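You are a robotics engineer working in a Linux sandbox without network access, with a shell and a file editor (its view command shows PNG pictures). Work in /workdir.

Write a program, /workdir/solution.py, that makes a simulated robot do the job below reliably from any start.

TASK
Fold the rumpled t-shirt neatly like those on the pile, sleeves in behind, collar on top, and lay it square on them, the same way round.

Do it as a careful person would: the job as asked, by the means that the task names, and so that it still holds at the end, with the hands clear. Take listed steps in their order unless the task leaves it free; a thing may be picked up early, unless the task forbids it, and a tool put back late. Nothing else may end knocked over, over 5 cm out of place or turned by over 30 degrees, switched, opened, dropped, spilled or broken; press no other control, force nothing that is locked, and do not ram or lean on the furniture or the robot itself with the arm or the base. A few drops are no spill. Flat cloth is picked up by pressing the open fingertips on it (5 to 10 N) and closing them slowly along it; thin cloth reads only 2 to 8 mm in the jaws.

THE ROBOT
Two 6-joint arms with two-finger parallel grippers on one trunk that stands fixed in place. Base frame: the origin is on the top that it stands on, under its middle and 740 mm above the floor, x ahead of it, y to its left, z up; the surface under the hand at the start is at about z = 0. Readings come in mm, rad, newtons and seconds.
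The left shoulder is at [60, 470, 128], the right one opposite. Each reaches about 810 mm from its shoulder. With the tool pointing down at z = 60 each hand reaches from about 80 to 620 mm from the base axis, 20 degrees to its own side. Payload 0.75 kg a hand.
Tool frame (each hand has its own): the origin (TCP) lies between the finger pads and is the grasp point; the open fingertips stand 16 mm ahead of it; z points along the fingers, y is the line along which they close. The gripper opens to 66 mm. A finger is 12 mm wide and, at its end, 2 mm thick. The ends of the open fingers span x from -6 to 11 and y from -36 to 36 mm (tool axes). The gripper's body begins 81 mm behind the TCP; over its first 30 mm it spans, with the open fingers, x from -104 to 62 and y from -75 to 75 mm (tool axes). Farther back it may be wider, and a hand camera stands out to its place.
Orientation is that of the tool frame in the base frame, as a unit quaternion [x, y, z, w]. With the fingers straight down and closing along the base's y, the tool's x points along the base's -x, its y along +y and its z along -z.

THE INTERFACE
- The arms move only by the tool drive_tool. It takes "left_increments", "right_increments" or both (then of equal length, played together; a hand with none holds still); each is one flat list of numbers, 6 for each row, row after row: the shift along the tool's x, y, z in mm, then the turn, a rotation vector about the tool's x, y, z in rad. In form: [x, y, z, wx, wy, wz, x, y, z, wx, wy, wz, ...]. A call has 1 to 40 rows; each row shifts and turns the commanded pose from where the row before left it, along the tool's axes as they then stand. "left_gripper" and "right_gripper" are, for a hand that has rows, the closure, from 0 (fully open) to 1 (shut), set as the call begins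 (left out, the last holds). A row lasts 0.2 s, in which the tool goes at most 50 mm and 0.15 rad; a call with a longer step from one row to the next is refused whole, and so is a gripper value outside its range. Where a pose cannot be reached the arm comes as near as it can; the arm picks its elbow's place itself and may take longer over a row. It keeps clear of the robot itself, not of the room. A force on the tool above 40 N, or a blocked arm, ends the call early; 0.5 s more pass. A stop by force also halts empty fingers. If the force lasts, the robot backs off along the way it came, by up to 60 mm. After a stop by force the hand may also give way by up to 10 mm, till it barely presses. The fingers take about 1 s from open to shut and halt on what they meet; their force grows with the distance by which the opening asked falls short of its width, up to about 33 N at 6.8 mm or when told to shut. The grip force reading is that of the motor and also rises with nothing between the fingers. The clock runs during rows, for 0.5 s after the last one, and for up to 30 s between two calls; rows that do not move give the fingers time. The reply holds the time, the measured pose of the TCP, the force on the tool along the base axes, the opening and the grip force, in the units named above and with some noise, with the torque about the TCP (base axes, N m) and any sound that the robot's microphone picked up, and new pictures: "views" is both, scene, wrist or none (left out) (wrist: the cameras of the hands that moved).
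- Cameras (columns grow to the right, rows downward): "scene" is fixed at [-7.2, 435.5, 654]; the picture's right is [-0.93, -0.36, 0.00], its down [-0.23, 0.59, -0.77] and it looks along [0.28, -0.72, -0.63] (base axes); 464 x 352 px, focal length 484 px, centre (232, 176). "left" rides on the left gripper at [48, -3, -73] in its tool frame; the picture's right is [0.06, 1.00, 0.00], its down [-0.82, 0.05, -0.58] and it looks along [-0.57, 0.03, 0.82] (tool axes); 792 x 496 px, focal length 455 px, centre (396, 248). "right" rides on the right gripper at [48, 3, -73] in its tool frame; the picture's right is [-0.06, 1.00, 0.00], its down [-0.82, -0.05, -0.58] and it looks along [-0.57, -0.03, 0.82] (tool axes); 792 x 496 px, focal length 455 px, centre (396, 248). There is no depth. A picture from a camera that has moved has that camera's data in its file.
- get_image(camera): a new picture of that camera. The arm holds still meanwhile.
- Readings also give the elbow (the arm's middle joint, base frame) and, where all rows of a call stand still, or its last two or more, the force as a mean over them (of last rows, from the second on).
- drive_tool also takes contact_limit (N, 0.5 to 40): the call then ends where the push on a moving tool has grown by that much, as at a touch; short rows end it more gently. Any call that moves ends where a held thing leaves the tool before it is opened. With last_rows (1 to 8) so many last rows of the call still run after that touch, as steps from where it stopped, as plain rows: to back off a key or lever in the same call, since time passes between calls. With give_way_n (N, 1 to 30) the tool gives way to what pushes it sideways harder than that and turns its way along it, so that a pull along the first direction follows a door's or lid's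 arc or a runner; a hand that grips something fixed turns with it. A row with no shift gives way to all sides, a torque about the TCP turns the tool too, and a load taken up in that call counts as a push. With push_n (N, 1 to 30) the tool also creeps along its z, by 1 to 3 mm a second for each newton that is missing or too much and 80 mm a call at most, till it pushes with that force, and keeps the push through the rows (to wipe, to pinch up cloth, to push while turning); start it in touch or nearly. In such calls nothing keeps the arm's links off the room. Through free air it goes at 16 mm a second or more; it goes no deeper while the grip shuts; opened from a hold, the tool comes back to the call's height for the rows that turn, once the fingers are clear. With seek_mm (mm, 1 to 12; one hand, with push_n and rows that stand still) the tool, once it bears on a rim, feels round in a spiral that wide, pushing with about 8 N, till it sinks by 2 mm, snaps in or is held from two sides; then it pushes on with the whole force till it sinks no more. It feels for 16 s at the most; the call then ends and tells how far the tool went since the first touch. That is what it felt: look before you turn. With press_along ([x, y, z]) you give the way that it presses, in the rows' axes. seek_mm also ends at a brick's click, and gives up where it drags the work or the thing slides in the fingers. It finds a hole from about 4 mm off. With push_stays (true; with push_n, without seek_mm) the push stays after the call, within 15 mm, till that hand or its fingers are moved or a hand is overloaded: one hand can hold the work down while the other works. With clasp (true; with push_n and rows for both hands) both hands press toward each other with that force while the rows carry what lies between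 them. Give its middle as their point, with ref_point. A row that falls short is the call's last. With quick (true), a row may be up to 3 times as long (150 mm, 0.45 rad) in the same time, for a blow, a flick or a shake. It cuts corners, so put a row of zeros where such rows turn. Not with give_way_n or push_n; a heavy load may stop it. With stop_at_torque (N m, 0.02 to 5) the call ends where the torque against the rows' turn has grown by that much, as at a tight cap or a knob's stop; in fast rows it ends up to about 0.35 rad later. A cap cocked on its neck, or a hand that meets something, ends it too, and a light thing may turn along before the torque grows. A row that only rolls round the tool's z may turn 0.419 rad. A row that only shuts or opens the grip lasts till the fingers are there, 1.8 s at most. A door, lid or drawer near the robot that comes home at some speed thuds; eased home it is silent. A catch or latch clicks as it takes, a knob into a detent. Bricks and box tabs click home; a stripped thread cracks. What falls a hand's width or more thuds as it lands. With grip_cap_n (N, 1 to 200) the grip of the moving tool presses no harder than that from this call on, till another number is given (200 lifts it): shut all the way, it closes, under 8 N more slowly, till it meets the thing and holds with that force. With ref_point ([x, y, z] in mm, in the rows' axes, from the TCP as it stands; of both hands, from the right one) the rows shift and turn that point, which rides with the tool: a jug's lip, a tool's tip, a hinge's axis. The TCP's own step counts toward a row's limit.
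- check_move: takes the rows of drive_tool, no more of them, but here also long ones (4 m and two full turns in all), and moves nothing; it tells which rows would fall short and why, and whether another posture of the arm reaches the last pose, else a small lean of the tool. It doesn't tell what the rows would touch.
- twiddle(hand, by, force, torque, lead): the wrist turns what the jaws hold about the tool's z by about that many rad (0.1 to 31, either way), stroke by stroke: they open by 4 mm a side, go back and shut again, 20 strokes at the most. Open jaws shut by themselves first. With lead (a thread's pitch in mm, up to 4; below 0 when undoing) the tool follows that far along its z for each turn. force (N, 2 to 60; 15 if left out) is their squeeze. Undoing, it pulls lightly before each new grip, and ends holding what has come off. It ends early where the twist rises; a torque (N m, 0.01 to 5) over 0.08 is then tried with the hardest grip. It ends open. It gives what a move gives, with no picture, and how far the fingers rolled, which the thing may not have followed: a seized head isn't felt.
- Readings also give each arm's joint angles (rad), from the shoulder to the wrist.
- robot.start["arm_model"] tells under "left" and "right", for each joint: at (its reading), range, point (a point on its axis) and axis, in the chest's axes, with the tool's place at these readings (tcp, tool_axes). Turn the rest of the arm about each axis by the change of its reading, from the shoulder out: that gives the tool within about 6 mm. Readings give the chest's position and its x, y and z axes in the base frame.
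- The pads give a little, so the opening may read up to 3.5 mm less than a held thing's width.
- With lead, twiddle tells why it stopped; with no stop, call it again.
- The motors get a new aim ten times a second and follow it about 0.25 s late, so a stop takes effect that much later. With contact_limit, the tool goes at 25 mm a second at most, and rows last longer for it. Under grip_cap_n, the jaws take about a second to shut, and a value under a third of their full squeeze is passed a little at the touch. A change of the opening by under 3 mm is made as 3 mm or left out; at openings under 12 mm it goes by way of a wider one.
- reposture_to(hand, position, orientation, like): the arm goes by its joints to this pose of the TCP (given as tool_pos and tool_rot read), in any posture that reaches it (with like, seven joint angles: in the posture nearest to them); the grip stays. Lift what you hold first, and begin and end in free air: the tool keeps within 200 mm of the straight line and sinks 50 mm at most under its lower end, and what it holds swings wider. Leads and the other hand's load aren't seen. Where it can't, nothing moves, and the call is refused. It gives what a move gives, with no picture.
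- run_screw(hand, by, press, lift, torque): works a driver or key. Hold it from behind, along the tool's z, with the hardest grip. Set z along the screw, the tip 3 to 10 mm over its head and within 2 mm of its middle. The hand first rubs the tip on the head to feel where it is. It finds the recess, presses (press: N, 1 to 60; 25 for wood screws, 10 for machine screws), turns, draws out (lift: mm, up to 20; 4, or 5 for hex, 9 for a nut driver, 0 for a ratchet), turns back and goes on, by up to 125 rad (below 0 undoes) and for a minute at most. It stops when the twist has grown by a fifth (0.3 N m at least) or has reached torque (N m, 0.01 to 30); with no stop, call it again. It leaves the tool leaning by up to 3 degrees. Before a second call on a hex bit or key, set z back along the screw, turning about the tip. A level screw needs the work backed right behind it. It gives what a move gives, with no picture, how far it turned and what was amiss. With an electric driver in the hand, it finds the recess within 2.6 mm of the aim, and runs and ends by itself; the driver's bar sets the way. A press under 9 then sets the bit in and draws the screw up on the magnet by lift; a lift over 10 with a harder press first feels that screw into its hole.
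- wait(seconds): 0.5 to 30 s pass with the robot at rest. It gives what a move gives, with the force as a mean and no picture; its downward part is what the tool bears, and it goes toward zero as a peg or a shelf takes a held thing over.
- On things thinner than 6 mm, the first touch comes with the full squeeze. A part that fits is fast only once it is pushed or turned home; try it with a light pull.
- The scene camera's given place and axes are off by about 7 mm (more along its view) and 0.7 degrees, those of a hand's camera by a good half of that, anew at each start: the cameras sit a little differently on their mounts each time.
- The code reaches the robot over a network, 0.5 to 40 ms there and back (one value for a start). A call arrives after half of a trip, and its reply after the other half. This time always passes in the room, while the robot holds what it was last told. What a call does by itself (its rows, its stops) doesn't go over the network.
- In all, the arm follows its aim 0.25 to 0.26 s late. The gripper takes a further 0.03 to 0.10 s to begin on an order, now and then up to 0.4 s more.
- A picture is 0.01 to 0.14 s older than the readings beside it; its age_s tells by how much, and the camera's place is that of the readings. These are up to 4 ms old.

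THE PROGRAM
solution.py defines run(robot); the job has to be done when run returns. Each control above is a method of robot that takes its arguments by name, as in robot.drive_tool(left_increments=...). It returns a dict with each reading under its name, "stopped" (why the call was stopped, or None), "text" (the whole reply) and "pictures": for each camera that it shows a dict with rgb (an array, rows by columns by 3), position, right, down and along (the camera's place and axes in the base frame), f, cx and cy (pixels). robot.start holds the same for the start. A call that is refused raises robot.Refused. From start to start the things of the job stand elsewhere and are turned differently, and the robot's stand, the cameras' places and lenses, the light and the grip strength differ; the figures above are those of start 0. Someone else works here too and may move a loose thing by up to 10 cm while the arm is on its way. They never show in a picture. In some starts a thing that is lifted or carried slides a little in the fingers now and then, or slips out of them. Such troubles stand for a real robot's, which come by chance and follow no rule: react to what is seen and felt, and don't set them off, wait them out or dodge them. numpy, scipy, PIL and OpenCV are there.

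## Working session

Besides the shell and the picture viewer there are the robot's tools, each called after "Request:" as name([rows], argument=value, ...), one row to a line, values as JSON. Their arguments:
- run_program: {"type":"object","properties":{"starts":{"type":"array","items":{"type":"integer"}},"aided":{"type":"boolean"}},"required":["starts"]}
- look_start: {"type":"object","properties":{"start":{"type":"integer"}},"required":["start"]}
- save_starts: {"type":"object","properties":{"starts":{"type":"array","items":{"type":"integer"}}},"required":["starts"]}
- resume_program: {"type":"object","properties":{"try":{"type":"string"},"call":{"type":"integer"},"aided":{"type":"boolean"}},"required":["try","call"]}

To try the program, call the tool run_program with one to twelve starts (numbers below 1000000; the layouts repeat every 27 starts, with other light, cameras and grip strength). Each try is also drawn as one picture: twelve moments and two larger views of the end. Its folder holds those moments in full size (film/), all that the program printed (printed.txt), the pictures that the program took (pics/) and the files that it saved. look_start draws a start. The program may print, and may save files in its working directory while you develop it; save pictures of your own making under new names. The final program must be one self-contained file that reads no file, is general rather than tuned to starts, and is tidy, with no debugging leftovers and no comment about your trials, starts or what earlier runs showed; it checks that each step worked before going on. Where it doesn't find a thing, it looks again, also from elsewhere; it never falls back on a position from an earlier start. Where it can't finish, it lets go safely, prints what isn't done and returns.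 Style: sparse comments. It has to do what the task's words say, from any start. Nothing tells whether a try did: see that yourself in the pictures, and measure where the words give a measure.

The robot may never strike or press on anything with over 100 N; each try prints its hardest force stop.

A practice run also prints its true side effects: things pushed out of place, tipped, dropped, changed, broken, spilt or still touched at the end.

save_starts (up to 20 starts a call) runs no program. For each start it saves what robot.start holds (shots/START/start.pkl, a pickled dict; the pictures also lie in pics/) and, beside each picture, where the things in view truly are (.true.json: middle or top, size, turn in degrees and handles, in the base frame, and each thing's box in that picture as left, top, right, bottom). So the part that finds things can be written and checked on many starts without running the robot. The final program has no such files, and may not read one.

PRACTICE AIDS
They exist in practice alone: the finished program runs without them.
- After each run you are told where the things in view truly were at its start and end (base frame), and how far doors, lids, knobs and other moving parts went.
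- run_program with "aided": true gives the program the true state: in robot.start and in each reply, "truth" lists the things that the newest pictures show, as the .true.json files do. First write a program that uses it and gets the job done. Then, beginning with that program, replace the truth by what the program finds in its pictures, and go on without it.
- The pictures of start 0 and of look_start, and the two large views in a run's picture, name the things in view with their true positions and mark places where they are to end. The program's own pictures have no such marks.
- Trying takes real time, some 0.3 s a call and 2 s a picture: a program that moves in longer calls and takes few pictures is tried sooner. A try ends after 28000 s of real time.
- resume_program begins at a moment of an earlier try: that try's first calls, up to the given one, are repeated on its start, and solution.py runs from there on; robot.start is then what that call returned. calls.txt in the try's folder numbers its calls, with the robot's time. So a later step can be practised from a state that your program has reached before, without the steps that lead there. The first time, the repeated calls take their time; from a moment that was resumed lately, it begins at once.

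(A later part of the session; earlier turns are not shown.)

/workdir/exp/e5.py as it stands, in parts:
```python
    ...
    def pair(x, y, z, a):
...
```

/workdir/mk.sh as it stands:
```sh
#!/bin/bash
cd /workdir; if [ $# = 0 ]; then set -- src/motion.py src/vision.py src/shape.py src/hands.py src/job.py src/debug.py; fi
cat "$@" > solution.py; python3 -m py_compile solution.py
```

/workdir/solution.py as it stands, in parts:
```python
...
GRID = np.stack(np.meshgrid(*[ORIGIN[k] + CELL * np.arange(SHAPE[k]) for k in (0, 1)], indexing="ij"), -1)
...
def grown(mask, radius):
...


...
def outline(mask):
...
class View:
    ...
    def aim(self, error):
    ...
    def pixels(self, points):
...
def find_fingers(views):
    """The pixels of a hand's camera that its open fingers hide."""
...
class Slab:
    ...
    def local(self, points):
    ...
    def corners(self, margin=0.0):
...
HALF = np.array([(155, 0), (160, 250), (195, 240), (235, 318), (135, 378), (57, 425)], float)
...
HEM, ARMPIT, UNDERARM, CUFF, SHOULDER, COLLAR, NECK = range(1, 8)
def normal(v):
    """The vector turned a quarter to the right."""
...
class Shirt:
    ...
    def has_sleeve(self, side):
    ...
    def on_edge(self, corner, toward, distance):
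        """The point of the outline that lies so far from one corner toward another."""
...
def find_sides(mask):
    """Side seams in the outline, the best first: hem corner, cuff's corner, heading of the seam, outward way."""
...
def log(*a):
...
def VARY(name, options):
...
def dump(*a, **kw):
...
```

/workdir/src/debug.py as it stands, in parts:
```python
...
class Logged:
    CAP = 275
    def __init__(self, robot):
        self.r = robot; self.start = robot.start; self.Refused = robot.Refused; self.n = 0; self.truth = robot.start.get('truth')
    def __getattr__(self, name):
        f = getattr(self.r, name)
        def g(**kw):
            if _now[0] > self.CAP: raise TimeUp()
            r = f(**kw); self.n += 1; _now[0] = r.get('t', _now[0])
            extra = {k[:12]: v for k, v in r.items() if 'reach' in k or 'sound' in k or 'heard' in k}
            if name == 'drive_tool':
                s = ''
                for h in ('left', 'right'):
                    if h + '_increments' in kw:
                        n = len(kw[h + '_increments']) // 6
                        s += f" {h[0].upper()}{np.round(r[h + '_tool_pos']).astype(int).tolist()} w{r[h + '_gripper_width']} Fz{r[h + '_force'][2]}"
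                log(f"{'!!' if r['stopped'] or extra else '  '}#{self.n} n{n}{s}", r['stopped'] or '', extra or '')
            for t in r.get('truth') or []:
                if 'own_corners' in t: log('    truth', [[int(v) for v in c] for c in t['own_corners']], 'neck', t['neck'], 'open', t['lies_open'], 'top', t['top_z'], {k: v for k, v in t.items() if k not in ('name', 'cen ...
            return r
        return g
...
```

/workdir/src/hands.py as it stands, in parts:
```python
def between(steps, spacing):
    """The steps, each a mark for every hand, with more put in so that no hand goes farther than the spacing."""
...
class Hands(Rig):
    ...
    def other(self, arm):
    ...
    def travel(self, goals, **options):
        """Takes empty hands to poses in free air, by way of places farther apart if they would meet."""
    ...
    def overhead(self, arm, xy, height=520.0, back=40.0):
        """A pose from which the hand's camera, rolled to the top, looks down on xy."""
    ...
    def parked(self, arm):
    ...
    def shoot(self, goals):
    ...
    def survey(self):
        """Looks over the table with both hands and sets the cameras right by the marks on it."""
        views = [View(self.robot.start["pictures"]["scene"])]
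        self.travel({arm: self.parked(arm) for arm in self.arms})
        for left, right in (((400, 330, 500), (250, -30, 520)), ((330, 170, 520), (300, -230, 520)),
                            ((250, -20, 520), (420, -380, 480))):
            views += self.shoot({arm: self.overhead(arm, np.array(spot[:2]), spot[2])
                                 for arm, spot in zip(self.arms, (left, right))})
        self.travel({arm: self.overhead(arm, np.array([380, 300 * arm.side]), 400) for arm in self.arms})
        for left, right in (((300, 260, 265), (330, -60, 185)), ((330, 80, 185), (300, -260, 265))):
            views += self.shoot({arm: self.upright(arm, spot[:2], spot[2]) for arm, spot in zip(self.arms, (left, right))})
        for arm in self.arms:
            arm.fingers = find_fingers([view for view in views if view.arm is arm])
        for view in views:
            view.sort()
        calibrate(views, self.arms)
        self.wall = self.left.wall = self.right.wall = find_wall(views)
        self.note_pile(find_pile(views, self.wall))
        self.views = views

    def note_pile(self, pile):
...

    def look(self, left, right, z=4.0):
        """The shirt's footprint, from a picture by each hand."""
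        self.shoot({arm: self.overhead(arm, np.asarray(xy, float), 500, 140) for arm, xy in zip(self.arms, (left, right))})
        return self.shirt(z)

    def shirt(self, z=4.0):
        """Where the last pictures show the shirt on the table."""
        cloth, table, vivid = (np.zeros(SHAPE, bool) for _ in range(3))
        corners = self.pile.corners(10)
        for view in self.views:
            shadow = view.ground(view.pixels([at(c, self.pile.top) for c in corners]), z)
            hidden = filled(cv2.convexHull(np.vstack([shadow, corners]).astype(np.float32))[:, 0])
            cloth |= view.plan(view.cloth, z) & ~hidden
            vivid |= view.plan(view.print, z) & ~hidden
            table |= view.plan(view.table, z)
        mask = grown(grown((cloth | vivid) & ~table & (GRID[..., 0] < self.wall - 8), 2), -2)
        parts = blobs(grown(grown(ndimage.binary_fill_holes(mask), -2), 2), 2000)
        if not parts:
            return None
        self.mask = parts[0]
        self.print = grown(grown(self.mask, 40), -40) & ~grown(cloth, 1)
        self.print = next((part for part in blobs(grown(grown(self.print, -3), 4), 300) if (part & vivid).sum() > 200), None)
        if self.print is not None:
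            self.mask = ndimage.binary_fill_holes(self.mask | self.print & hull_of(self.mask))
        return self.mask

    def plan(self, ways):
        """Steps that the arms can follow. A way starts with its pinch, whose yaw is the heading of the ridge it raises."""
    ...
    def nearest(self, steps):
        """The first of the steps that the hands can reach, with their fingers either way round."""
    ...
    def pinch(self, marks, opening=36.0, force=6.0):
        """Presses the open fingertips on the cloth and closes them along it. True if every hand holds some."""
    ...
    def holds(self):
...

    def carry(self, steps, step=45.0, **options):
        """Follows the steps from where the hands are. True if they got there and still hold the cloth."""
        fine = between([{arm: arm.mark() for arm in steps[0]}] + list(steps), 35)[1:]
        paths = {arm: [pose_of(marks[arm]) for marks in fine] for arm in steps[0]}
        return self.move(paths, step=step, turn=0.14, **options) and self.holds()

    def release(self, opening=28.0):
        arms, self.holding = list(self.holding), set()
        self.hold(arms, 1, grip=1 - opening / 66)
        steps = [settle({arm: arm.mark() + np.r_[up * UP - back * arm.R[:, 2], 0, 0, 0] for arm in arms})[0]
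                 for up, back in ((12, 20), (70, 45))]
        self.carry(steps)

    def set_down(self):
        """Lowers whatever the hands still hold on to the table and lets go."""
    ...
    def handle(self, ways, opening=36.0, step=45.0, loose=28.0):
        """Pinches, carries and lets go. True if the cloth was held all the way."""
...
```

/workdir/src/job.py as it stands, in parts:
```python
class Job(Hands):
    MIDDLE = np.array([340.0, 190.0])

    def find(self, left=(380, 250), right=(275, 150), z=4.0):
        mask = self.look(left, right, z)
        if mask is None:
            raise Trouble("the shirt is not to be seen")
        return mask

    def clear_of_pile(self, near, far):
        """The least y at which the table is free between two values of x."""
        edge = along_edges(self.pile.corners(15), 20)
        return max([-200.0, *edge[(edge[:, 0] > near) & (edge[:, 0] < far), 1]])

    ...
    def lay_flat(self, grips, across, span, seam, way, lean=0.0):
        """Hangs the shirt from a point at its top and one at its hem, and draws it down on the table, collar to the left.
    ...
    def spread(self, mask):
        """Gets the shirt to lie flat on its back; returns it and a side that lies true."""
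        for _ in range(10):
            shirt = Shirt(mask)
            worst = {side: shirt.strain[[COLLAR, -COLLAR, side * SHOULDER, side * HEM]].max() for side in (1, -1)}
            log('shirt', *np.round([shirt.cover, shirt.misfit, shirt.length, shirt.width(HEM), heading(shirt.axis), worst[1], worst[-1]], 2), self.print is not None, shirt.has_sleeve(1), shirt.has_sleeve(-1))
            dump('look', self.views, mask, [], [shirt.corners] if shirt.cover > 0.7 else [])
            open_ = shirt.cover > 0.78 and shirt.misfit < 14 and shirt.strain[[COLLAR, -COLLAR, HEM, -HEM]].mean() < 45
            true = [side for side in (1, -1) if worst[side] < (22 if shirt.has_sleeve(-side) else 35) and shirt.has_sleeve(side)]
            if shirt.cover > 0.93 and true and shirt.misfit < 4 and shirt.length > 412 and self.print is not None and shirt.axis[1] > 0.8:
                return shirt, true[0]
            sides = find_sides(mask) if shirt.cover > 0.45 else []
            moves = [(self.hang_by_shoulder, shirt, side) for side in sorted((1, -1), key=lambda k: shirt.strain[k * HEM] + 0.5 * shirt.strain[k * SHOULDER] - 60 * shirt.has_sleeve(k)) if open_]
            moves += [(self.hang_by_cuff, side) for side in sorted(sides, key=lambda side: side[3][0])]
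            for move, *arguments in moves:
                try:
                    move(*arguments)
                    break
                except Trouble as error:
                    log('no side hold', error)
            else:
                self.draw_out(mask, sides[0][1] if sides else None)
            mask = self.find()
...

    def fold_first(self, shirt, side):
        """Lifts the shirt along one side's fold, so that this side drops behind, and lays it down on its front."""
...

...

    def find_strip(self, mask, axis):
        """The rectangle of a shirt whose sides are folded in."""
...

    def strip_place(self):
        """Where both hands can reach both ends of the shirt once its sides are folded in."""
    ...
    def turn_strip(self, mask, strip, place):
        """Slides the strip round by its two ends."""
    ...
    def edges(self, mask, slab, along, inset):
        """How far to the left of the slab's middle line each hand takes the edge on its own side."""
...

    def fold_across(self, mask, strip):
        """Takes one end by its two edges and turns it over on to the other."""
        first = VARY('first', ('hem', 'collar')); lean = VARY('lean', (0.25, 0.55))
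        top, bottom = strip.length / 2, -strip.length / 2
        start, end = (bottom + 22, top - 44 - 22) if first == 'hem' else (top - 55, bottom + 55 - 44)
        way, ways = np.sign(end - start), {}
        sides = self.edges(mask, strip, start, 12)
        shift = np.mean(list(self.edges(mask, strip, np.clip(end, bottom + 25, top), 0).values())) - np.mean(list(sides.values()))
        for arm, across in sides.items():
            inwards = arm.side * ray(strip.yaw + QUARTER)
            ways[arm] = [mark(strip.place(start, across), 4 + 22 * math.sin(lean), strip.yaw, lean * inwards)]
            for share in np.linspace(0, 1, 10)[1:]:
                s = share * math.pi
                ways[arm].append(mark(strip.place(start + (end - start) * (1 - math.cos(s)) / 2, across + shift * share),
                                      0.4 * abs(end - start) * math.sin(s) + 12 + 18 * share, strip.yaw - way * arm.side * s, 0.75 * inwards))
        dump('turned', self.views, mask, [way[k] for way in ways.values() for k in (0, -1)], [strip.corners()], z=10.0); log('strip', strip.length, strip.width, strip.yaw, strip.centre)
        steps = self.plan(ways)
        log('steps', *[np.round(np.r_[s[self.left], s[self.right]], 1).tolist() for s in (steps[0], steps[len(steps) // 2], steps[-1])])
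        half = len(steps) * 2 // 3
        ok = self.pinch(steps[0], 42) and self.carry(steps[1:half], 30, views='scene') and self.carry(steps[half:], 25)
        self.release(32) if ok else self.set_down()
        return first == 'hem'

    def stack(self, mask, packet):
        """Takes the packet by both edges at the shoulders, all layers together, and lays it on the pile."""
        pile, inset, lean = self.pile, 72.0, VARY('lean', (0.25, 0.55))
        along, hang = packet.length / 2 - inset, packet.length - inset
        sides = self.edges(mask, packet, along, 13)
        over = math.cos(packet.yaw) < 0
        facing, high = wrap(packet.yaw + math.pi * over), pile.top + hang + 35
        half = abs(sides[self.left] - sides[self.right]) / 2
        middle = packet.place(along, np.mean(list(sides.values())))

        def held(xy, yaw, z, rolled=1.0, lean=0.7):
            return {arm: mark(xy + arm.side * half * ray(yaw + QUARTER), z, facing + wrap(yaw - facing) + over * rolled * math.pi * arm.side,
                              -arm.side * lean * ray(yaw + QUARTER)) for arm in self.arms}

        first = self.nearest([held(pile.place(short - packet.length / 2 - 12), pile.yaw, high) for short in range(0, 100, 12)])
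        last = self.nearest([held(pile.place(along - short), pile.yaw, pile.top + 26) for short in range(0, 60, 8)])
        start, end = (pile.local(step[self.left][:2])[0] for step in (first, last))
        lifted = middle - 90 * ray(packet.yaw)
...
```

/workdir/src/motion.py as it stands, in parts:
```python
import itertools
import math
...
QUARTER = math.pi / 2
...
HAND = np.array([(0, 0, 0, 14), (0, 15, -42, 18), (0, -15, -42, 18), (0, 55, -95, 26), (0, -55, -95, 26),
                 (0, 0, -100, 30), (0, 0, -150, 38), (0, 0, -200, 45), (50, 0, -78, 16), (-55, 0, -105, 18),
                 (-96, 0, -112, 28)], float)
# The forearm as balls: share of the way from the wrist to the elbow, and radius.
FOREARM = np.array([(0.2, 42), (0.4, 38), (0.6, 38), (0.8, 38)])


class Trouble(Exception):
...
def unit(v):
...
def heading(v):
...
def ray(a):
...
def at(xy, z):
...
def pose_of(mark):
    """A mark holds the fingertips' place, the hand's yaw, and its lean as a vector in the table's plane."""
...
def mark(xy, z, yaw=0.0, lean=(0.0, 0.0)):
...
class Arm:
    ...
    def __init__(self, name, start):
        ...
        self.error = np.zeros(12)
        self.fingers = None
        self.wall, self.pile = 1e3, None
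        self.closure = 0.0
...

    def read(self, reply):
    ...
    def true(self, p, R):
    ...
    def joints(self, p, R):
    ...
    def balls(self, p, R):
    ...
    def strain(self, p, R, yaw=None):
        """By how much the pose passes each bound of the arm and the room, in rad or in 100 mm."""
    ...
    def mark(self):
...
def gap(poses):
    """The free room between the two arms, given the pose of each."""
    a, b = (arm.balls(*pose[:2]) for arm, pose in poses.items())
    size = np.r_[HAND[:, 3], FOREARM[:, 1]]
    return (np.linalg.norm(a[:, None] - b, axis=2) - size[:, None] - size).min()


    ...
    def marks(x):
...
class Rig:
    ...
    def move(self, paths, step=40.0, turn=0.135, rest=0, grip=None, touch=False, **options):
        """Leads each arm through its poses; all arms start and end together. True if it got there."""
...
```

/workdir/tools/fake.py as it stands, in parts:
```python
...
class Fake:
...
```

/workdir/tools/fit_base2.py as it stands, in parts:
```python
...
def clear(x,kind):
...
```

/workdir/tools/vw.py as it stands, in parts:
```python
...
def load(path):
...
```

```bash
cd /workdir && cp -r src src_022 && python3 - <<'EOF'
import re
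h=open('src/hands.py').read()
a=h.index('    def look(self, left, right, z=4.0):'); b=h.index('    def shirt(self')
h=h[:a]+'''    def sight(self, arm, pose, points):
        """The hand's camera at the pose, and how steeply it would look on each point: 0 if not at all."""
        view = copy.copy(arm.view)
        view.q = arm.joints(*pose) - arm.error[:6]
        view.aim(arm.error)
        column, row = np.clip(view.pixels(points), 0, np.array(arm.blind.shape[::-1]) - 1).astype(int).T
        rays = view.place - points
        return view.place, rays[:, 2] / np.linalg.norm(rays, axis=1) * ~arm.blind[row, column]

    def look(self, area):
        """Takes a picture by each hand, from the poses that show the area best."""
        points = np.array([at(area.place(a * area.length, b * area.width), area.top)
                           for a, b in itertools.product(np.linspace(-0.5, 0.5, 5), repeat=2)])
        options = []
        for arm in self.arms:
            poses = [self.overhead(arm, area.centre + shift, 500, back)
                     for shift in itertools.product((-90, 0, 90), repeat=2) for back in (40, 140, 240)]
            options.append([(pose, arm.balls(*pose), *self.sight(arm, pose, points)) for pose in poses])

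        def worth(pair):
            steep = [own[3] * ~hides(other[1], own[2], points) for own, other in (pair, pair[::-1])]
            room = gap({arm: option[0] for arm, option in zip(self.arms, pair)})
            return np.max(steep, axis=0).mean() + 0.3 * np.min(steep, axis=0).mean() + min(room - 60, 0) / 50

        best = max(itertools.product(*options), key=worth)
        log('look', worth(best), *[np.round(option[2]) for option in best])
        return self.shoot({arm: option[0] for arm, option in zip(self.arms, best)})

'''+h[b:]
h=h.replace('''            arm.fingers = find_fingers([view for view in views if view.arm is arm])
''','''            own = [view for view in views if view.arm is arm]
            arm.view, arm.fingers = own[-1], find_fingers(own)
            arm.blind = grown(np.pad(arm.fingers[1:-1, 1:-1], 1, constant_values=True), 12)
''')
a=h.index('    def carry(self'); b=h.index('    def release(self')
h=h[:a]+'''    def carry(self, steps, step=45.0, **options):
        """Follows the steps from where the hands are, past any that fall short. True if they still hold the cloth."""
        fine = between([{arm: arm.mark() for arm in steps[0]}] + list(steps), 35)[1:]
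        while fine:
            paths = {arm: [pose_of(marks[arm]) for marks in fine] for arm in steps[0]}
            if self.move(paths, step=step, turn=0.14, **options):
                break
            if self.last["stopped"]:
                return False
            apart = sum(np.linalg.norm([p - arm.pos for p, _ in way], axis=1) for arm, way in paths.items())
            fine = fine[np.argmin(apart) + 2:]
        return self.holds()

'''+h[b:]
open('src/hands.py','w').write(h)

m=open('src/motion.py').read()
m=m.replace('import itertools','import copy\nimport itertools')
m=m.replace('''        self.fingers = None
''','''        self.view = self.fingers = self.blind = None
''')
m=m.replace('''FOREARM = np.array([(0.2, 42), (0.4, 38), (0.6, 38), (0.8, 38)])
''','''FOREARM = np.array([(0.2, 42), (0.4, 38), (0.6, 38), (0.8, 38)])
RADII = np.r_[HAND[:, 3], FOREARM[:, 1]]
''')
m=m.replace('''    size = np.r_[HAND[:, 3], FOREARM[:, 1]]
    return (np.linalg.norm(a[:, None] - b, axis=2) - size[:, None] - size).min()
''','''    return (np.linalg.norm(a[:, None] - b, axis=2) - RADII[:, None] - RADII).min()


def hides(balls, eye, points):
    """Which points an arm's balls hide from the eye."""
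    rays = points - eye
    rays /= np.linalg.norm(rays, axis=1, keepdims=True)
    ahead = np.maximum(rays @ (balls - eye).T, 0)
    return (((balls - eye) ** 2).sum(1) - ahead ** 2 < (RADII + 15) ** 2).any(1)
''')
open('src/motion.py','w').write(m)

j=open('src/job.py').read()
a=j.index('    MIDDLE ='); b=j.index('    def clear_of_pile')
j=j[:a]+'''    def find(self, area=None):
        area = area or Slab((self.wall - 250, 220.0), QUARTER, 520, 460, 4.0)
        self.look(area)
        mask = self.shirt(area.top)
        if mask is None:
            raise Trouble("the shirt is not to be seen")
        return mask

'''+j[b:]
a=j.index('            true = [side'); b=j.index('            for move, *arguments')
j=j[:a]+'''            true = worst[1] < (22 if shirt.has_sleeve(-1) else 35) and shirt.has_sleeve(1)
            if shirt.cover > 0.93 and true and shirt.misfit < 4 and shirt.length > 412 and self.print is not None and shirt.axis[1] > 0.8:
                return shirt
            sides = find_sides(mask) if shirt.cover > 0.45 else []
            doubt = {k: shirt.strain[k * HEM] + 0.5 * shirt.strain[k * SHOULDER] - 60 * shirt.has_sleeve(k) + 12 * k * (self.print is not None) for k in (1, -1)}
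            moves = [(self.hang_by_shoulder, shirt, side) for side in sorted(doubt, key=doubt.get) if open_]
            moves += [(self.hang_by_cuff, side) for side in sorted(sides, key=lambda side: side[3][0])]
'''+j[b:]
a=j.index('    def fold_first'); b=j.index('    def find_strip')
j=j[:a]+'''    def fold_first(self, shirt):
        """Lifts the shirt along the far side's fold, so that this side drops behind, and lays it down on its front."""
        upper, lower = self.pile.width / 2 + 9, self.pile.width / 2 - 3
        shoulder = shirt.on_edge(COLLAR, SHOULDER, (upper - HALF[-1, 0]) * 1.17) - 22 * shirt.axis
        hem = shirt.on_edge(HEM, -HEM, HALF[0, 0] - lower) + 16 * shirt.axis
        dump('line', self.views, shirt.mask, [shoulder, hem], [shirt.corners]); log('line', np.linalg.norm(shoulder - hem))
        return self.lay_flat((shoulder, hem), (upper, lower), 376, heading(shoulder - hem), -1, 0.6)

    def fold_second(self, mask):
        """Lays the other side over the back, by its cuff and its hem's corner."""
        edge, axis = outline(mask), ray(QUARTER)
        for _ in range(2):
            along, across = GRID[mask] @ axis, GRID[mask] @ normal(axis)
            rows = np.array([(a, across[np.abs(along - a) < 5].min()) for a in np.linspace(along.min() + 40, along.max() - 70, 12)])
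            slope, crease = np.polyfit(*rows.T, 1)
            crooked = np.abs(rows[:, 1] - slope * rows[:, 0] - crease).max()
            out, axis = normal(axis), unit(axis + slope * normal(axis))
        cuff = edge[np.argmax(edge @ (out + 0.35 * axis))] - 11 * out - 17 * axis
        hem = edge[np.argmax(edge @ (out - axis))] - 12 * out + 15 * axis
        ways = {}
        for arm, xy, width, end in ((self.left, cuff, self.pile.width - 6, 36), (self.right, hem, self.pile.width - 8, 27)):
            flap = xy @ out - (crease + slope * xy @ axis) - width
            log('flap', arm.name, flap, 'crooked', crooked)
            ways[arm] = [mark(xy - (flap - 16) * (1 - math.cos(s)) * out, 0.68 * flap * math.sin(s) + end * math.sqrt(s / math.pi), heading(axis), 0.75 * s / math.pi * out)
                         for s in np.linspace(0, math.pi, 7)]
        dump('half', self.views, mask, [cuff, hem, ways[self.left][-1], ways[self.right][-1]])
        return self.handle(ways, 32, 24)

'''+j[b:]
a=j.index('    def fold_across')
j=j[:a]+'''    def fold_across(self, mask, strip):
        """Takes the shoulders by both edges and turns them over on to the hem."""
        top, bottom = strip.length / 2, -strip.length / 2
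        start, end, ways = top - 55, bottom + 27, {}
        sides = self.edges(mask, strip, start, 12)
        for arm, across in sides.items():
            inwards = arm.side * ray(strip.yaw + QUARTER)
            ways[arm] = [mark(strip.place(start, across), 6, strip.yaw, 0.2 * inwards)]
            for share in np.linspace(0, 1, 10)[1:]:
                s = share * math.pi
                ways[arm].append(mark(strip.place(start + (end - start) * (1 - math.cos(s)) / 2, across - share * np.mean(list(sides.values()))) - 3 * inwards,
                                      0.4 * (start - end) * math.sin(s) + 12 + 26 * share, strip.yaw + arm.side * s, 0.75 * inwards))
        dump('turned', self.views, mask, [way[k] for way in ways.values() for k in (0, -1)], [strip.corners()], z=10.0); log('strip', strip.length, strip.width, strip.yaw, strip.centre)
        steps = self.plan(ways)
        log('steps', *[np.round(np.r_[s[self.left], s[self.right]], 2).tolist() for s in (steps[0], steps[len(steps) // 2], steps[-1])])
        half = len(steps) * 2 // 3
        ok = self.pinch(steps[0], 42, 10) and self.carry(steps[1:half], 30, views='scene') and self.carry(steps[half:], 25)
        self.release(32) if ok else self.set_down()

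    def stack(self, mask, packet, under, hem):
        """Takes the packet by both edges at the shoulders, all layers together, and lays it on the pile."""
        pile = self.pile
        slant, inset = VARY('slant', (0.1, 0.22)), VARY('inset', (12, 20))
        along = min(packet.length / 2 - 55, packet.local(hem)[0] - 28)
        outer, lower = self.edges(mask, packet, along, 0), self.edges(under, packet, along, 0)
        sides = {arm: arm.side * (min(arm.side * outer[arm], arm.side * lower[arm]) - inset) for arm in self.arms}
        high = pile.top + 175

        def held(slab, along, z, lean=0.7, pull=3.0):
            return {arm: mark(slab.place(along, sides[arm] + arm.side * pull), z, slab.yaw, -arm.side * lean * ray(slab.yaw + QUARTER))
                    for arm in self.arms}

        first = self.nearest([held(pile, short - packet.length / 2, high) for short in range(24, 100, 12)])
        last = self.nearest([held(pile, along - short, pile.top + 32) for short in range(0, 60, 8)])
        start, end = (pile.local(step[self.left][:2])[0] for step in (first, last))
        midway = Slab((packet.centre + pile.centre) / 2, (packet.yaw + pile.yaw) / 2, 0, 0)
        path = [held(packet, along, 8, slant, 0), held(packet, along - 3, 50, 0.5), held(packet, along - 20, 100), held(packet, along - 80, high),
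                held(midway, 0, high), first, held(pile, start + 15, pile.top + 125), held(pile, end - 22, pile.top + 72), held(pile, end + 3, pile.top + 50), last]
        dump('packet', self.views, mask, list(path[0].values()), [packet.corners(), outline(under)], z=20.0)
        log('packet', packet.length, packet.width, packet.yaw, 'along', along, 'outer', *outer.values(), 'lower', *lower.values()); log('lay from', start, 'to', end)
        steps = self.plan({arm: [step[arm] for step in path] for arm in self.arms})
        log('steps', *[np.round(np.r_[s[self.left], s[self.right]], 2).tolist() for s in (steps[0], steps[-5], steps[-1])])
        lift = min(i for i, step in enumerate(steps) if step[self.left][2] > 99) + 1
        over = max(i for i, step in enumerate(steps) if step[self.left][2] > high - 1) + 1
        ok = (self.pinch(steps[0], 2 * inset + 26, 10) and self.carry(steps[1:lift], 25, views='both') and self.carry(steps[lift:over], 35, views='scene')
              and self.carry(steps[over:], 22, views='scene'))
        self.release(40) if ok else self.set_down()
        return ok

    def run(self):
        self.survey()
        self.fold_first(self.spread(self.shirt()))
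        self.fold_second(self.find())
        mask, place = self.find(Slab((self.wall - 290, 210.0), QUARTER, 500, 300, 10.0)), self.strip_place()
        self.turn_strip(mask, self.find_strip(mask, ray(QUARTER)), place)
        under = self.find(Slab(place.centre, place.yaw, 490, 260, 10.0))
        strip = self.find_strip(under, ray(place.yaw))
        self.fold_across(under, strip)
        mask = self.find(Slab(strip.place(-120), strip.yaw, 280, 260, 20.0))
        self.stack(mask, self.find_strip(mask, -ray(strip.yaw)), under, strip.place(-strip.length / 2))
        self.look(Slab(self.pile.centre, self.pile.yaw, 300, 260, self.pile.top + 20))
        dump('done', self.views, None, [], [self.pile.corners()], z=self.pile.top + 18)
        log('pile', self.pile.centre, self.pile.yaw, self.pile.length, self.pile.width, self.pile.top)
        self.travel({arm: self.parked(arm) for arm in self.arms})
'''
open('src/job.py','w').write(j)
EOF
cat > tools/dry.py <<'EOF'
"""dry.py [layouts]: kinematic run on canned masks for the piles of the given layouts"""
import sys,os,json,glob,time,pickle; sys.path.insert(0,'/workdir/tools'); os.chdir('/tmp')
import numpy as np, cv2
from fake import Fake
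ns={}; exec(open('/workdir/solution.py').read(),ns)
Slab=ns['Slab']; poly=lambda p: ns['filled'](np.array(p,float)); M=lambda n: cv2.imread(f'/workdir/runs/011_start7/{n}.png',0)>0
flat=[(340+x,y) for x,y in ns['PATTERNS'][0]]
J=ns['Job']; ns['dump']=lambda *a,**k:None; ns['Logged'].CAP=1e3
verbose='-v' in sys.argv
ns['log']=lambda *a: print(*[round(float(x),2) if isinstance(x,float) else x for x in a]) if verbose or a[0] in('ENDED','no side hold') else last.append(a)
st=pickle.load(open('/workdir/runs/022_start7/state.pkl','rb'))
for V in [int(v) for v in sys.argv[1:] if v!='-v'] or range(23):
    last=[]; wall=(600,586,644)[V%3]
    t=json.load(open(sorted(glob.glob(f'/workdir/shots/{V}/pics/*scene.true.json'))[0])); t=t['things']
    p=max([x for x in t if 'folded' in x['name']],key=lambda x:x['centre'][2]); yaw=np.radians([v for k,v in p.items() if 'turn' in k or 'yaw' in k][0]+90)
    rough=[(x+(10 if y>300 else 0)*(1 if V%2 else -1),y-(30 if y>300 else 0)) for x,y in flat]; one=[(wall-290+x,y) for x,y in ns['PATTERNS'][1]]
    laid=poly([(460,535),(420,330),(330,60),(290,100),(300,300)]); x0=wall-300
    masks=[M('m00_heap'),laid,M('m02_diag'),poly(rough),poly(one),poly([(x0+max(x,-88),y) for x,y in ns['PATTERNS'][0]]),poly([(x0+np.clip(x,-90,90),y) for x,y in ns['PATTERNS'][0]]),'strip','packet']
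    def shirt(s,z=4):
        m=masks.pop(0); s.print=1 if len(masks) in (4,5) else None
        if isinstance(m,str):
            q=s.strip_place(); q.width=176; m=poly(q.corners() if m=='strip' else Slab(q.place(-130),q.yaw,218,195).corners())
        s.mask=m; return m
    def survey(s):
        s.wall=s.left.wall=s.right.wall=wall; s.note_pile(Slab(p['centre'][:2],yaw,229,189,42))
        for arm in s.arms:
            arm.view=ns['View'](f.start['pictures'][arm.name],arm); arm.fingers=np.unpackbits(st['arms'][arm.name][1]).reshape(496,792)>0
            arm.blind=ns['grown'](np.pad(arm.fingers[1:-1,1:-1],1,constant_values=True),12)
    J.survey=survey; J.shirt=shirt
    ns['_chosen'].clear(); f=Fake(ns,V); t0=time.time(); ns['run'](f)
    print(V,np.round(p['centre'][:2]),round(yaw,2),'bad',f.bad,'t',round(f.t),'gap',round(f.mingap),'cpu',round(time.time()-t0,1),[(round(a[1]),round(a[3])) for a in last if a[0]=='lay from'],[round(a[1],2) for a in last if a[0]=='look'][2:])
EOF
./mk.sh && python3 tools/dry.py 0 -v | grep -v '#' | cut -c1-260; nproc
```

```text
layout 0
shirt 0.27 80.93 418.31 304.09 0.52 15.79 20.79 False False True
span 490
look 1.08 [243. 245. 585.] [216. -25. 579.]
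shirt 0.7 4.05 362.48 223.29 -2.32 93.29 158.17 False False True
lay flat (221, 142) 293.07 -1.03 1.0
look 1.08 [243. 245. 585.] [216. -25. 579.]
shirt 0.92 0.6 397.26 309.48 1.6 16.52 21.91 True True True
lay flat (120, 133) 358 -0.03 -1
look 1.08 [243. 245. 585.] [216. -25. 579.]
shirt 1.01 0.69 426.32 309.91 1.57 1.95 1.95 True True False
line 360.2
lay flat (103.5, 91.5) 376 0.03 -1
look 1.08 [243. 245. 585.] [216. -25. 579.]
flap left 130.0 crooked 0.0
flap right 51.0 crooked 0.0
look 1.18 [197. 319. 585.] [190. -39. 584.]
rows [180, 180, 180, 180, 180, 180, 180, 180, 180, 180, 180, 180, 180, 180]
strip 422.0 182.0 1.57 [300. 211.]
look 1.09 [198. 111. 586.] [ 249. -123.  587.]
rows [179, 179, 179, 179, 179, 179, 179, 179, 179, 179, 179, 179, 179, 179]
strip 426.63 180.54 2.85 [335.27790852  99.90146637]
steps [205.59, 218.7, 6.0, -0.29, -0.06, -0.19, 161.65, 71.93, 6.0, 2.85, -0.16, 0.26] [400.19, 163.56, 162.2, 1.45, -0.22, -0.72, 354.52, 11.05, 162.2, 1.11, 0.21, 0.72] [536.59, 122.72, 38.0, 2.8, 0.14, -0.71, 490.93, -29.79, 38.0, -0.29, 0.22, 0.72]
look 1.21 [320. 130. 584.] [288. -89. 582.]
rows [197, 197, 197, 197, 197, 197, 197, 197, 197, 197, 196, 196, 196, 196]
VARY slant 0.1
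VARY inset 12
packet 218.57 198.83 -0.29 along 54.29 outer 97.18 -97.32 lower 88.82 -88.39
lay from -85.29 to 54.29
steps [534.07, 120.36, 8.0, -3.44, 0.12, -0.14, 489.72, -26.29, 8.0, -0.3, 0.17, 0.06] [114.96, -186.21, 167.0, -3.26, -0.46, -0.72, 95.56, -344.23, 167.0, -0.11, -0.2, 0.71] [238.61, -201.39, 74.0, -3.26, -0.09, -0.69, 219.21, -359.41, 74.0, -0.12, 0.08, 0.69
look 1.13 [174.  93. 581.] [ 146. -307.  589.]
pile [ 175. -274.] -0.12 229 189 42
0 [ 175. -274.] -0.12 bad 0 t 174 gap 10 cpu 5.2 [] []
2
```

```bash
cd /workdir && python3 - <<'EOF'
h=open('src/hands.py').read()
h=h.replace('''            poses = [self.overhead(arm, area.centre + shift, 500, back)
                     for shift in itertools.product((-90, 0, 90), repeat=2) for back in (40, 140, 240)]''','''            poses = [self.overhead(arm, area.centre + shift, height, back) for shift in itertools.product((-90, 0, 90), repeat=2)
                     for height, back in ((500, 40), (500, 140), (500, 240), (400, 40))]''')
h=h.replace('''            return np.max(steep, axis=0).mean() + 0.3 * np.min(steep, axis=0).mean() + min(room - 60, 0) / 50''','''            best, second = np.max(steep, axis=0), np.min(steep, axis=0)
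            return best.mean() + 0.3 * second.mean() + 2 * (best > 0).mean() + min(room - 60, 0) / 50''')
h=h.replace('''        log('look', worth(best), *[np.round(option[2]) for option in best])''','''        log('look', worth(best), *[np.round(option[2]) for option in best], [''.join(' LRB'[int(l > 0) + 2 * int(r > 0)] for l, r in zip(best[0][3][i:i + 5], best[1][3][i:i + 5])) for i in range(0, 25, 5)])''')
open('src/hands.py','w').write(h)
EOF
./mk.sh && python3 tools/dry.py 0 1 2 7 8 -v | grep -E '^look|bad|BAD|GAP|END' | uniq | cut -c1-200
```

```text
look 3.08 [243. 245. 585.] [216. -25. 579.] ['BBBBL', 'BBBRR', 'BBBBL', 'RBBBL', 'RBBBR']
look 3.18 [197. 319. 585.] [190. -39. 584.] ['RBBBB', 'BBBBR', 'BBBBB', 'BBBBB', 'BBBBB']
look 3.11 [198. 111. 586.] [344. -11. 487.] ['RRRBB', 'BBBBB', 'BBBBB', 'BLLLL', 'BBLLR']
look 3.21 [320. 130. 584.] [288. -89. 582.] ['BBBBB', 'BBBBB', 'BBBBB', 'BBBBB', 'BBBBR']
look 3.13 [174.  93. 581.] [ 146. -307.  589.] ['BBLLR', 'BBBRR', 'BBBBB', 'BBBBB', 'RBBBB']
0 [ 175. -274.] -0.12 bad 0 t 174 gap 10 cpu 5.8 [] []
look 3.07 [164. 265. 585.] [208. -28. 578.] ['BBBBL', 'BBBBR', 'RBBBL', 'RBBBL', 'RBBBR']
look 3.18 [185. 322. 585.] [195. -23. 580.] ['RBBBB', 'BBBBR', 'BBBBB', 'BBBBL', 'BBBBB']
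look 3.11 [196. 111. 586.] [343. -12. 486.] ['RRRBB', 'BBBBB', 'BBBBB', 'BLLLL', 'BBLLR']
look 3.21 [319. 130. 583.] [287. -90. 581.] ['BBBBB', 'BBBBB', 'BBBBB', 'BBBBB', 'BBBBR']
look 3.15 [147. 176. 581.] [ 162. -232.  588.] ['RBBLL', 'RBBBR', 'BBBBB', 'BBBBB', 'BBBBB']
1 [ 188. -196.] 0.26 bad 0 t 170 gap 35 cpu 5.8 [] []
look 3.05 [199. 317. 581.] [245. -18. 578.] ['LBBBL', 'BBBRR', 'BBBBL', 'RBBBL', 'RBBBR']
look 3.18 [291. 183. 586.] [192. -31. 579.] ['BBBBB', 'BBBBR', 'BBBBB', 'BBBBB', 'BBBBR']
look 3.11 [196. 110. 586.] [344. -11. 486.] ['RRRBB', 'BBBBB', 'BBBBB', 'BLLLL', 'BBLLR']
look 3.21 [318. 130. 583.] [288. -89. 581.] ['BBBBB', 'BBBBB', 'BBBBB', 'BBBBB', 'BBBBR']
look 3.17 [150. 162. 581.] [ 222. -147.  588.] ['RBBBL', 'RBBBB', 'BBBBB', 'BBBBB', 'BBBBB']
2 [ 249. -203.] 0.4 bad 0 t 174 gap 10 cpu 5.6 [] []
look 3.05 [231. 246. 586.] [189. -46. 582.] ['LBBBB', 'LBBRR', 'LBBBL', 'RBBBB', 'RBBRR']
look 3.18 [185. 320. 586.] [196. -23. 579.] ['RBBBB', 'BBBBR', 'BBBBB', 'BBBBL', 'BBBBB']
look 3.11 [196. 109. 586.] [345. -12. 486.] ['RRRBB', 'BBBBB', 'BBBBB', 'BLLLL', 'BBLLR']
look 3.21 [319. 129. 584.] [289. -90. 581.] ['BBBBB', 'BBBBB', 'BBBBB', 'BBBBB', 'BBBBR']
look 3.11 [146. 173. 582.] [ 131. -225.  588.] ['BLLLR', 'BBBLR', 'BBBBR', 'BBBBB', 'BBBBB']
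7 [ 122. -178.] 0.12 bad 0 t 171 gap 37 cpu 6.1 [] []
look 3.05 [199. 316. 581.] [245. -20. 578.] ['LBBBL', 'BBBRR', 'BBBBL', 'RBBBL', 'RBBBR']
look 3.18 [291. 182. 586.] [193. -32. 579.] ['BBBBB', 'BBBBR', 'BBBBB', 'BBBBB', 'BBBBR']
look 3.11 [195. 110. 586.] [344. -12. 487.] ['RRRBB', 'BBBBB', 'BBBBB', 'BLLLL', 'BBLLR']
look 3.21 [318. 129. 584.] [288. -91. 582.] ['BBBBB', 'BBBBB', 'BBBBB', 'BBBBB', 'BBBBR']
look 3.19 [196.  24. 578.] [ 195. -315.  587.] ['BRBBB', 'BBBBB', 'BBBBB', 'BBBBB', 'BBBBB']
8 [ 308. -294.] -0.51 bad 0 t 174 gap 10 cpu 5.7 [] []
```

```bash
cd /workdir && sed -i 's/CAP = 275/CAP = 300/' src/debug.py && ./mk.sh && python3 tools/dry.py 2>&1 | cut -c1-200
```

```text
0 [ 175. -274.] -0.12 bad 0 t 174 gap 10 cpu 5.9 [(-85, 54)] [np.float64(3.08), np.float64(3.08), np.float64(3.18), np.float64(3.11), np.float64(3.21), np.float64(3.13)]
1 [ 188. -196.] 0.26 bad 0 t 170 gap 35 cpu 6.0 [(-85, 54)] [np.float64(3.07), np.float64(3.07), np.float64(3.18), np.float64(3.11), np.float64(3.21), np.float64(3.15)]
2 [ 249. -203.] 0.4 bad 0 t 174 gap 10 cpu 5.4 [(-85, 54)] [np.float64(3.05), np.float64(3.05), np.float64(3.18), np.float64(3.11), np.float64(3.21), np.float64(3.17)]
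3 [ 217. -230.] -0.37 bad 0 t 174 gap 10 cpu 5.7 [(-85, 54)] [np.float64(3.08), np.float64(3.08), np.float64(3.18), np.float64(3.11), np.float64(3.21), np.float64(3.16)]
4 [ 215. -231.] 0.37 bad 0 t 166 gap 16 cpu 5.7 [(-85, 54)] [np.float64(3.07), np.float64(3.07), np.float64(3.18), np.float64(3.11), np.float64(3.21), np.float64(3.14)]
5 [ 281. -337.] 0.03 bad 0 t 178 gap 10 cpu 6.2 [(-85, 54)] [np.float64(3.05), np.float64(3.05), np.float64(3.18), np.float64(3.11), np.float64(3.21), np.float64(3.1)]
6 [ 234. -166.] 0.51 bad 0 t 172 gap 16 cpu 6.2 [(-85, 54)] [np.float64(3.08), np.float64(3.08), np.float64(3.18), np.float64(3.11), np.float64(3.21), np.float64(3.15)]
7 [ 122. -178.] 0.12 bad 0 t 171 gap 37 cpu 6.1 [(-85, 54)] [np.float64(3.05), np.float64(3.05), np.float64(3.18), np.float64(3.11), np.float64(3.21), np.float64(3.11)]
8 [ 308. -294.] -0.51 bad 0 t 174 gap 10 cpu 5.9 [(-85, 46)] [np.float64(3.05), np.float64(3.05), np.float64(3.18), np.float64(3.11), np.float64(3.21), np.float64(3.19)]
9 [ 144. -256.] -0.05 bad 0 t 174 gap 10 cpu 5.9 [(-85, 54)] [np.float64(3.08), np.float64(3.08), np.float64(3.18), np.float64(3.11), np.float64(3.21), np.float64(3.13)]
10 [ 270. -272.] 0.33 bad 0 t 169 gap 14 cpu 6.1 [(-85, 54)] [np.float64(3.07), np.float64(3.07), np.float64(3.18), np.float64(3.11), np.float64(3.21), np.float64(3.12)]
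11 [ 295. -307.] 0.16 bad 0 t 178 gap 10 cpu 5.9 [(-85, 54)] [np.float64(3.06), np.float64(3.06), np.float64(3.18), np.float64(3.11), np.float64(3.21), np.float64(3.12)]
12 [ 210. -279.] -0.19 bad 0 t 171 gap 10 cpu 6.2 [(-85, 54)] [np.float64(3.08), np.float64(3.08), np.float64(3.18), np.float64(3.11), np.float64(3.21), np.float64(3.15)]
13 [ 227. -234.] -0.42 bad 0 t 170 gap 41 cpu 6.3 [(-85, 54)] [np.float64(3.05), np.float64(3.05), np.float64(3.18), np.float64(3.11), np.float64(3.21), np.float64(3.15)]
14 [ 186. -212.] -0.44 bad 0 t 175 gap 10 cpu 5.8 [(-85, 54)] [np.float64(3.05), np.float64(3.05), np.float64(3.18), np.float64(3.11), np.float64(3.21), np.float64(3.18)]
15 [ 213. -181.] 0.37 bad 0 t 173 gap 10 cpu 5.7 [(-85, 54)] [np.float64(3.06), np.float64(3.06), np.float64(3.18), np.float64(3.11), np.float64(3.21), np.float64(3.17)]
16 [ 177. -183.] 0.26 bad 0 t 174 gap 16 cpu 6.0 [(-85, 54)] [np.float64(3.08), np.float64(3.08), np.float64(3.18), np.float64(3.11), np.float64(3.21), np.float64(3.15)]
17 [ 201. -214.] 0.26 bad 0 t 175 gap 10 cpu 6.3 [(-85, 54)] [np.float64(3.05), np.float64(3.05), np.float64(3.18), np.float64(3.11), np.float64(3.21), np.float64(3.16)]
18 [ 246. -284.] -0.31 bad 0 t 174 gap 10 cpu 6.3 [(-85, 54)] [np.float64(3.08), np.float64(3.08), np.float64(3.18), np.float64(3.11), np.float64(3.21), np.float64(3.13)]
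19 [ 256. -220.] 0.02 bad 0 t 171 gap 26 cpu 6.4 [(-85, 54)] [np.float64(3.08), np.float64(3.08), np.float64(3.18), np.float64(3.11), np.float64(3.21), np.float64(3.16)]
20 [ 254. -276.] 0.38 bad 0 t 175 gap 10 cpu 6.0 [(-85, 54)] [np.float64(3.05), np.float64(3.05), np.float64(3.18), np.float64(3.11), np.float64(3.21), np.float64(3.14)]
21 [ 236. -271.] 0.28 bad 0 t 177 gap 10 cpu 5.9 [(-85, 54)] [np.float64(3.08), np.float64(3.08), np.float64(3.18), np.float64(3.11), np.float64(3.21), np.float64(3.16)]
22 [ 234. -202.] -0.12 bad 0 t 167 gap 17 cpu 5.8 [(-85, 54)] [np.float64(3.05), np.float64(3.05), np.float64(3.18), np.float64(3.11), np.float64(3.21), np.float64(3.16)]
```

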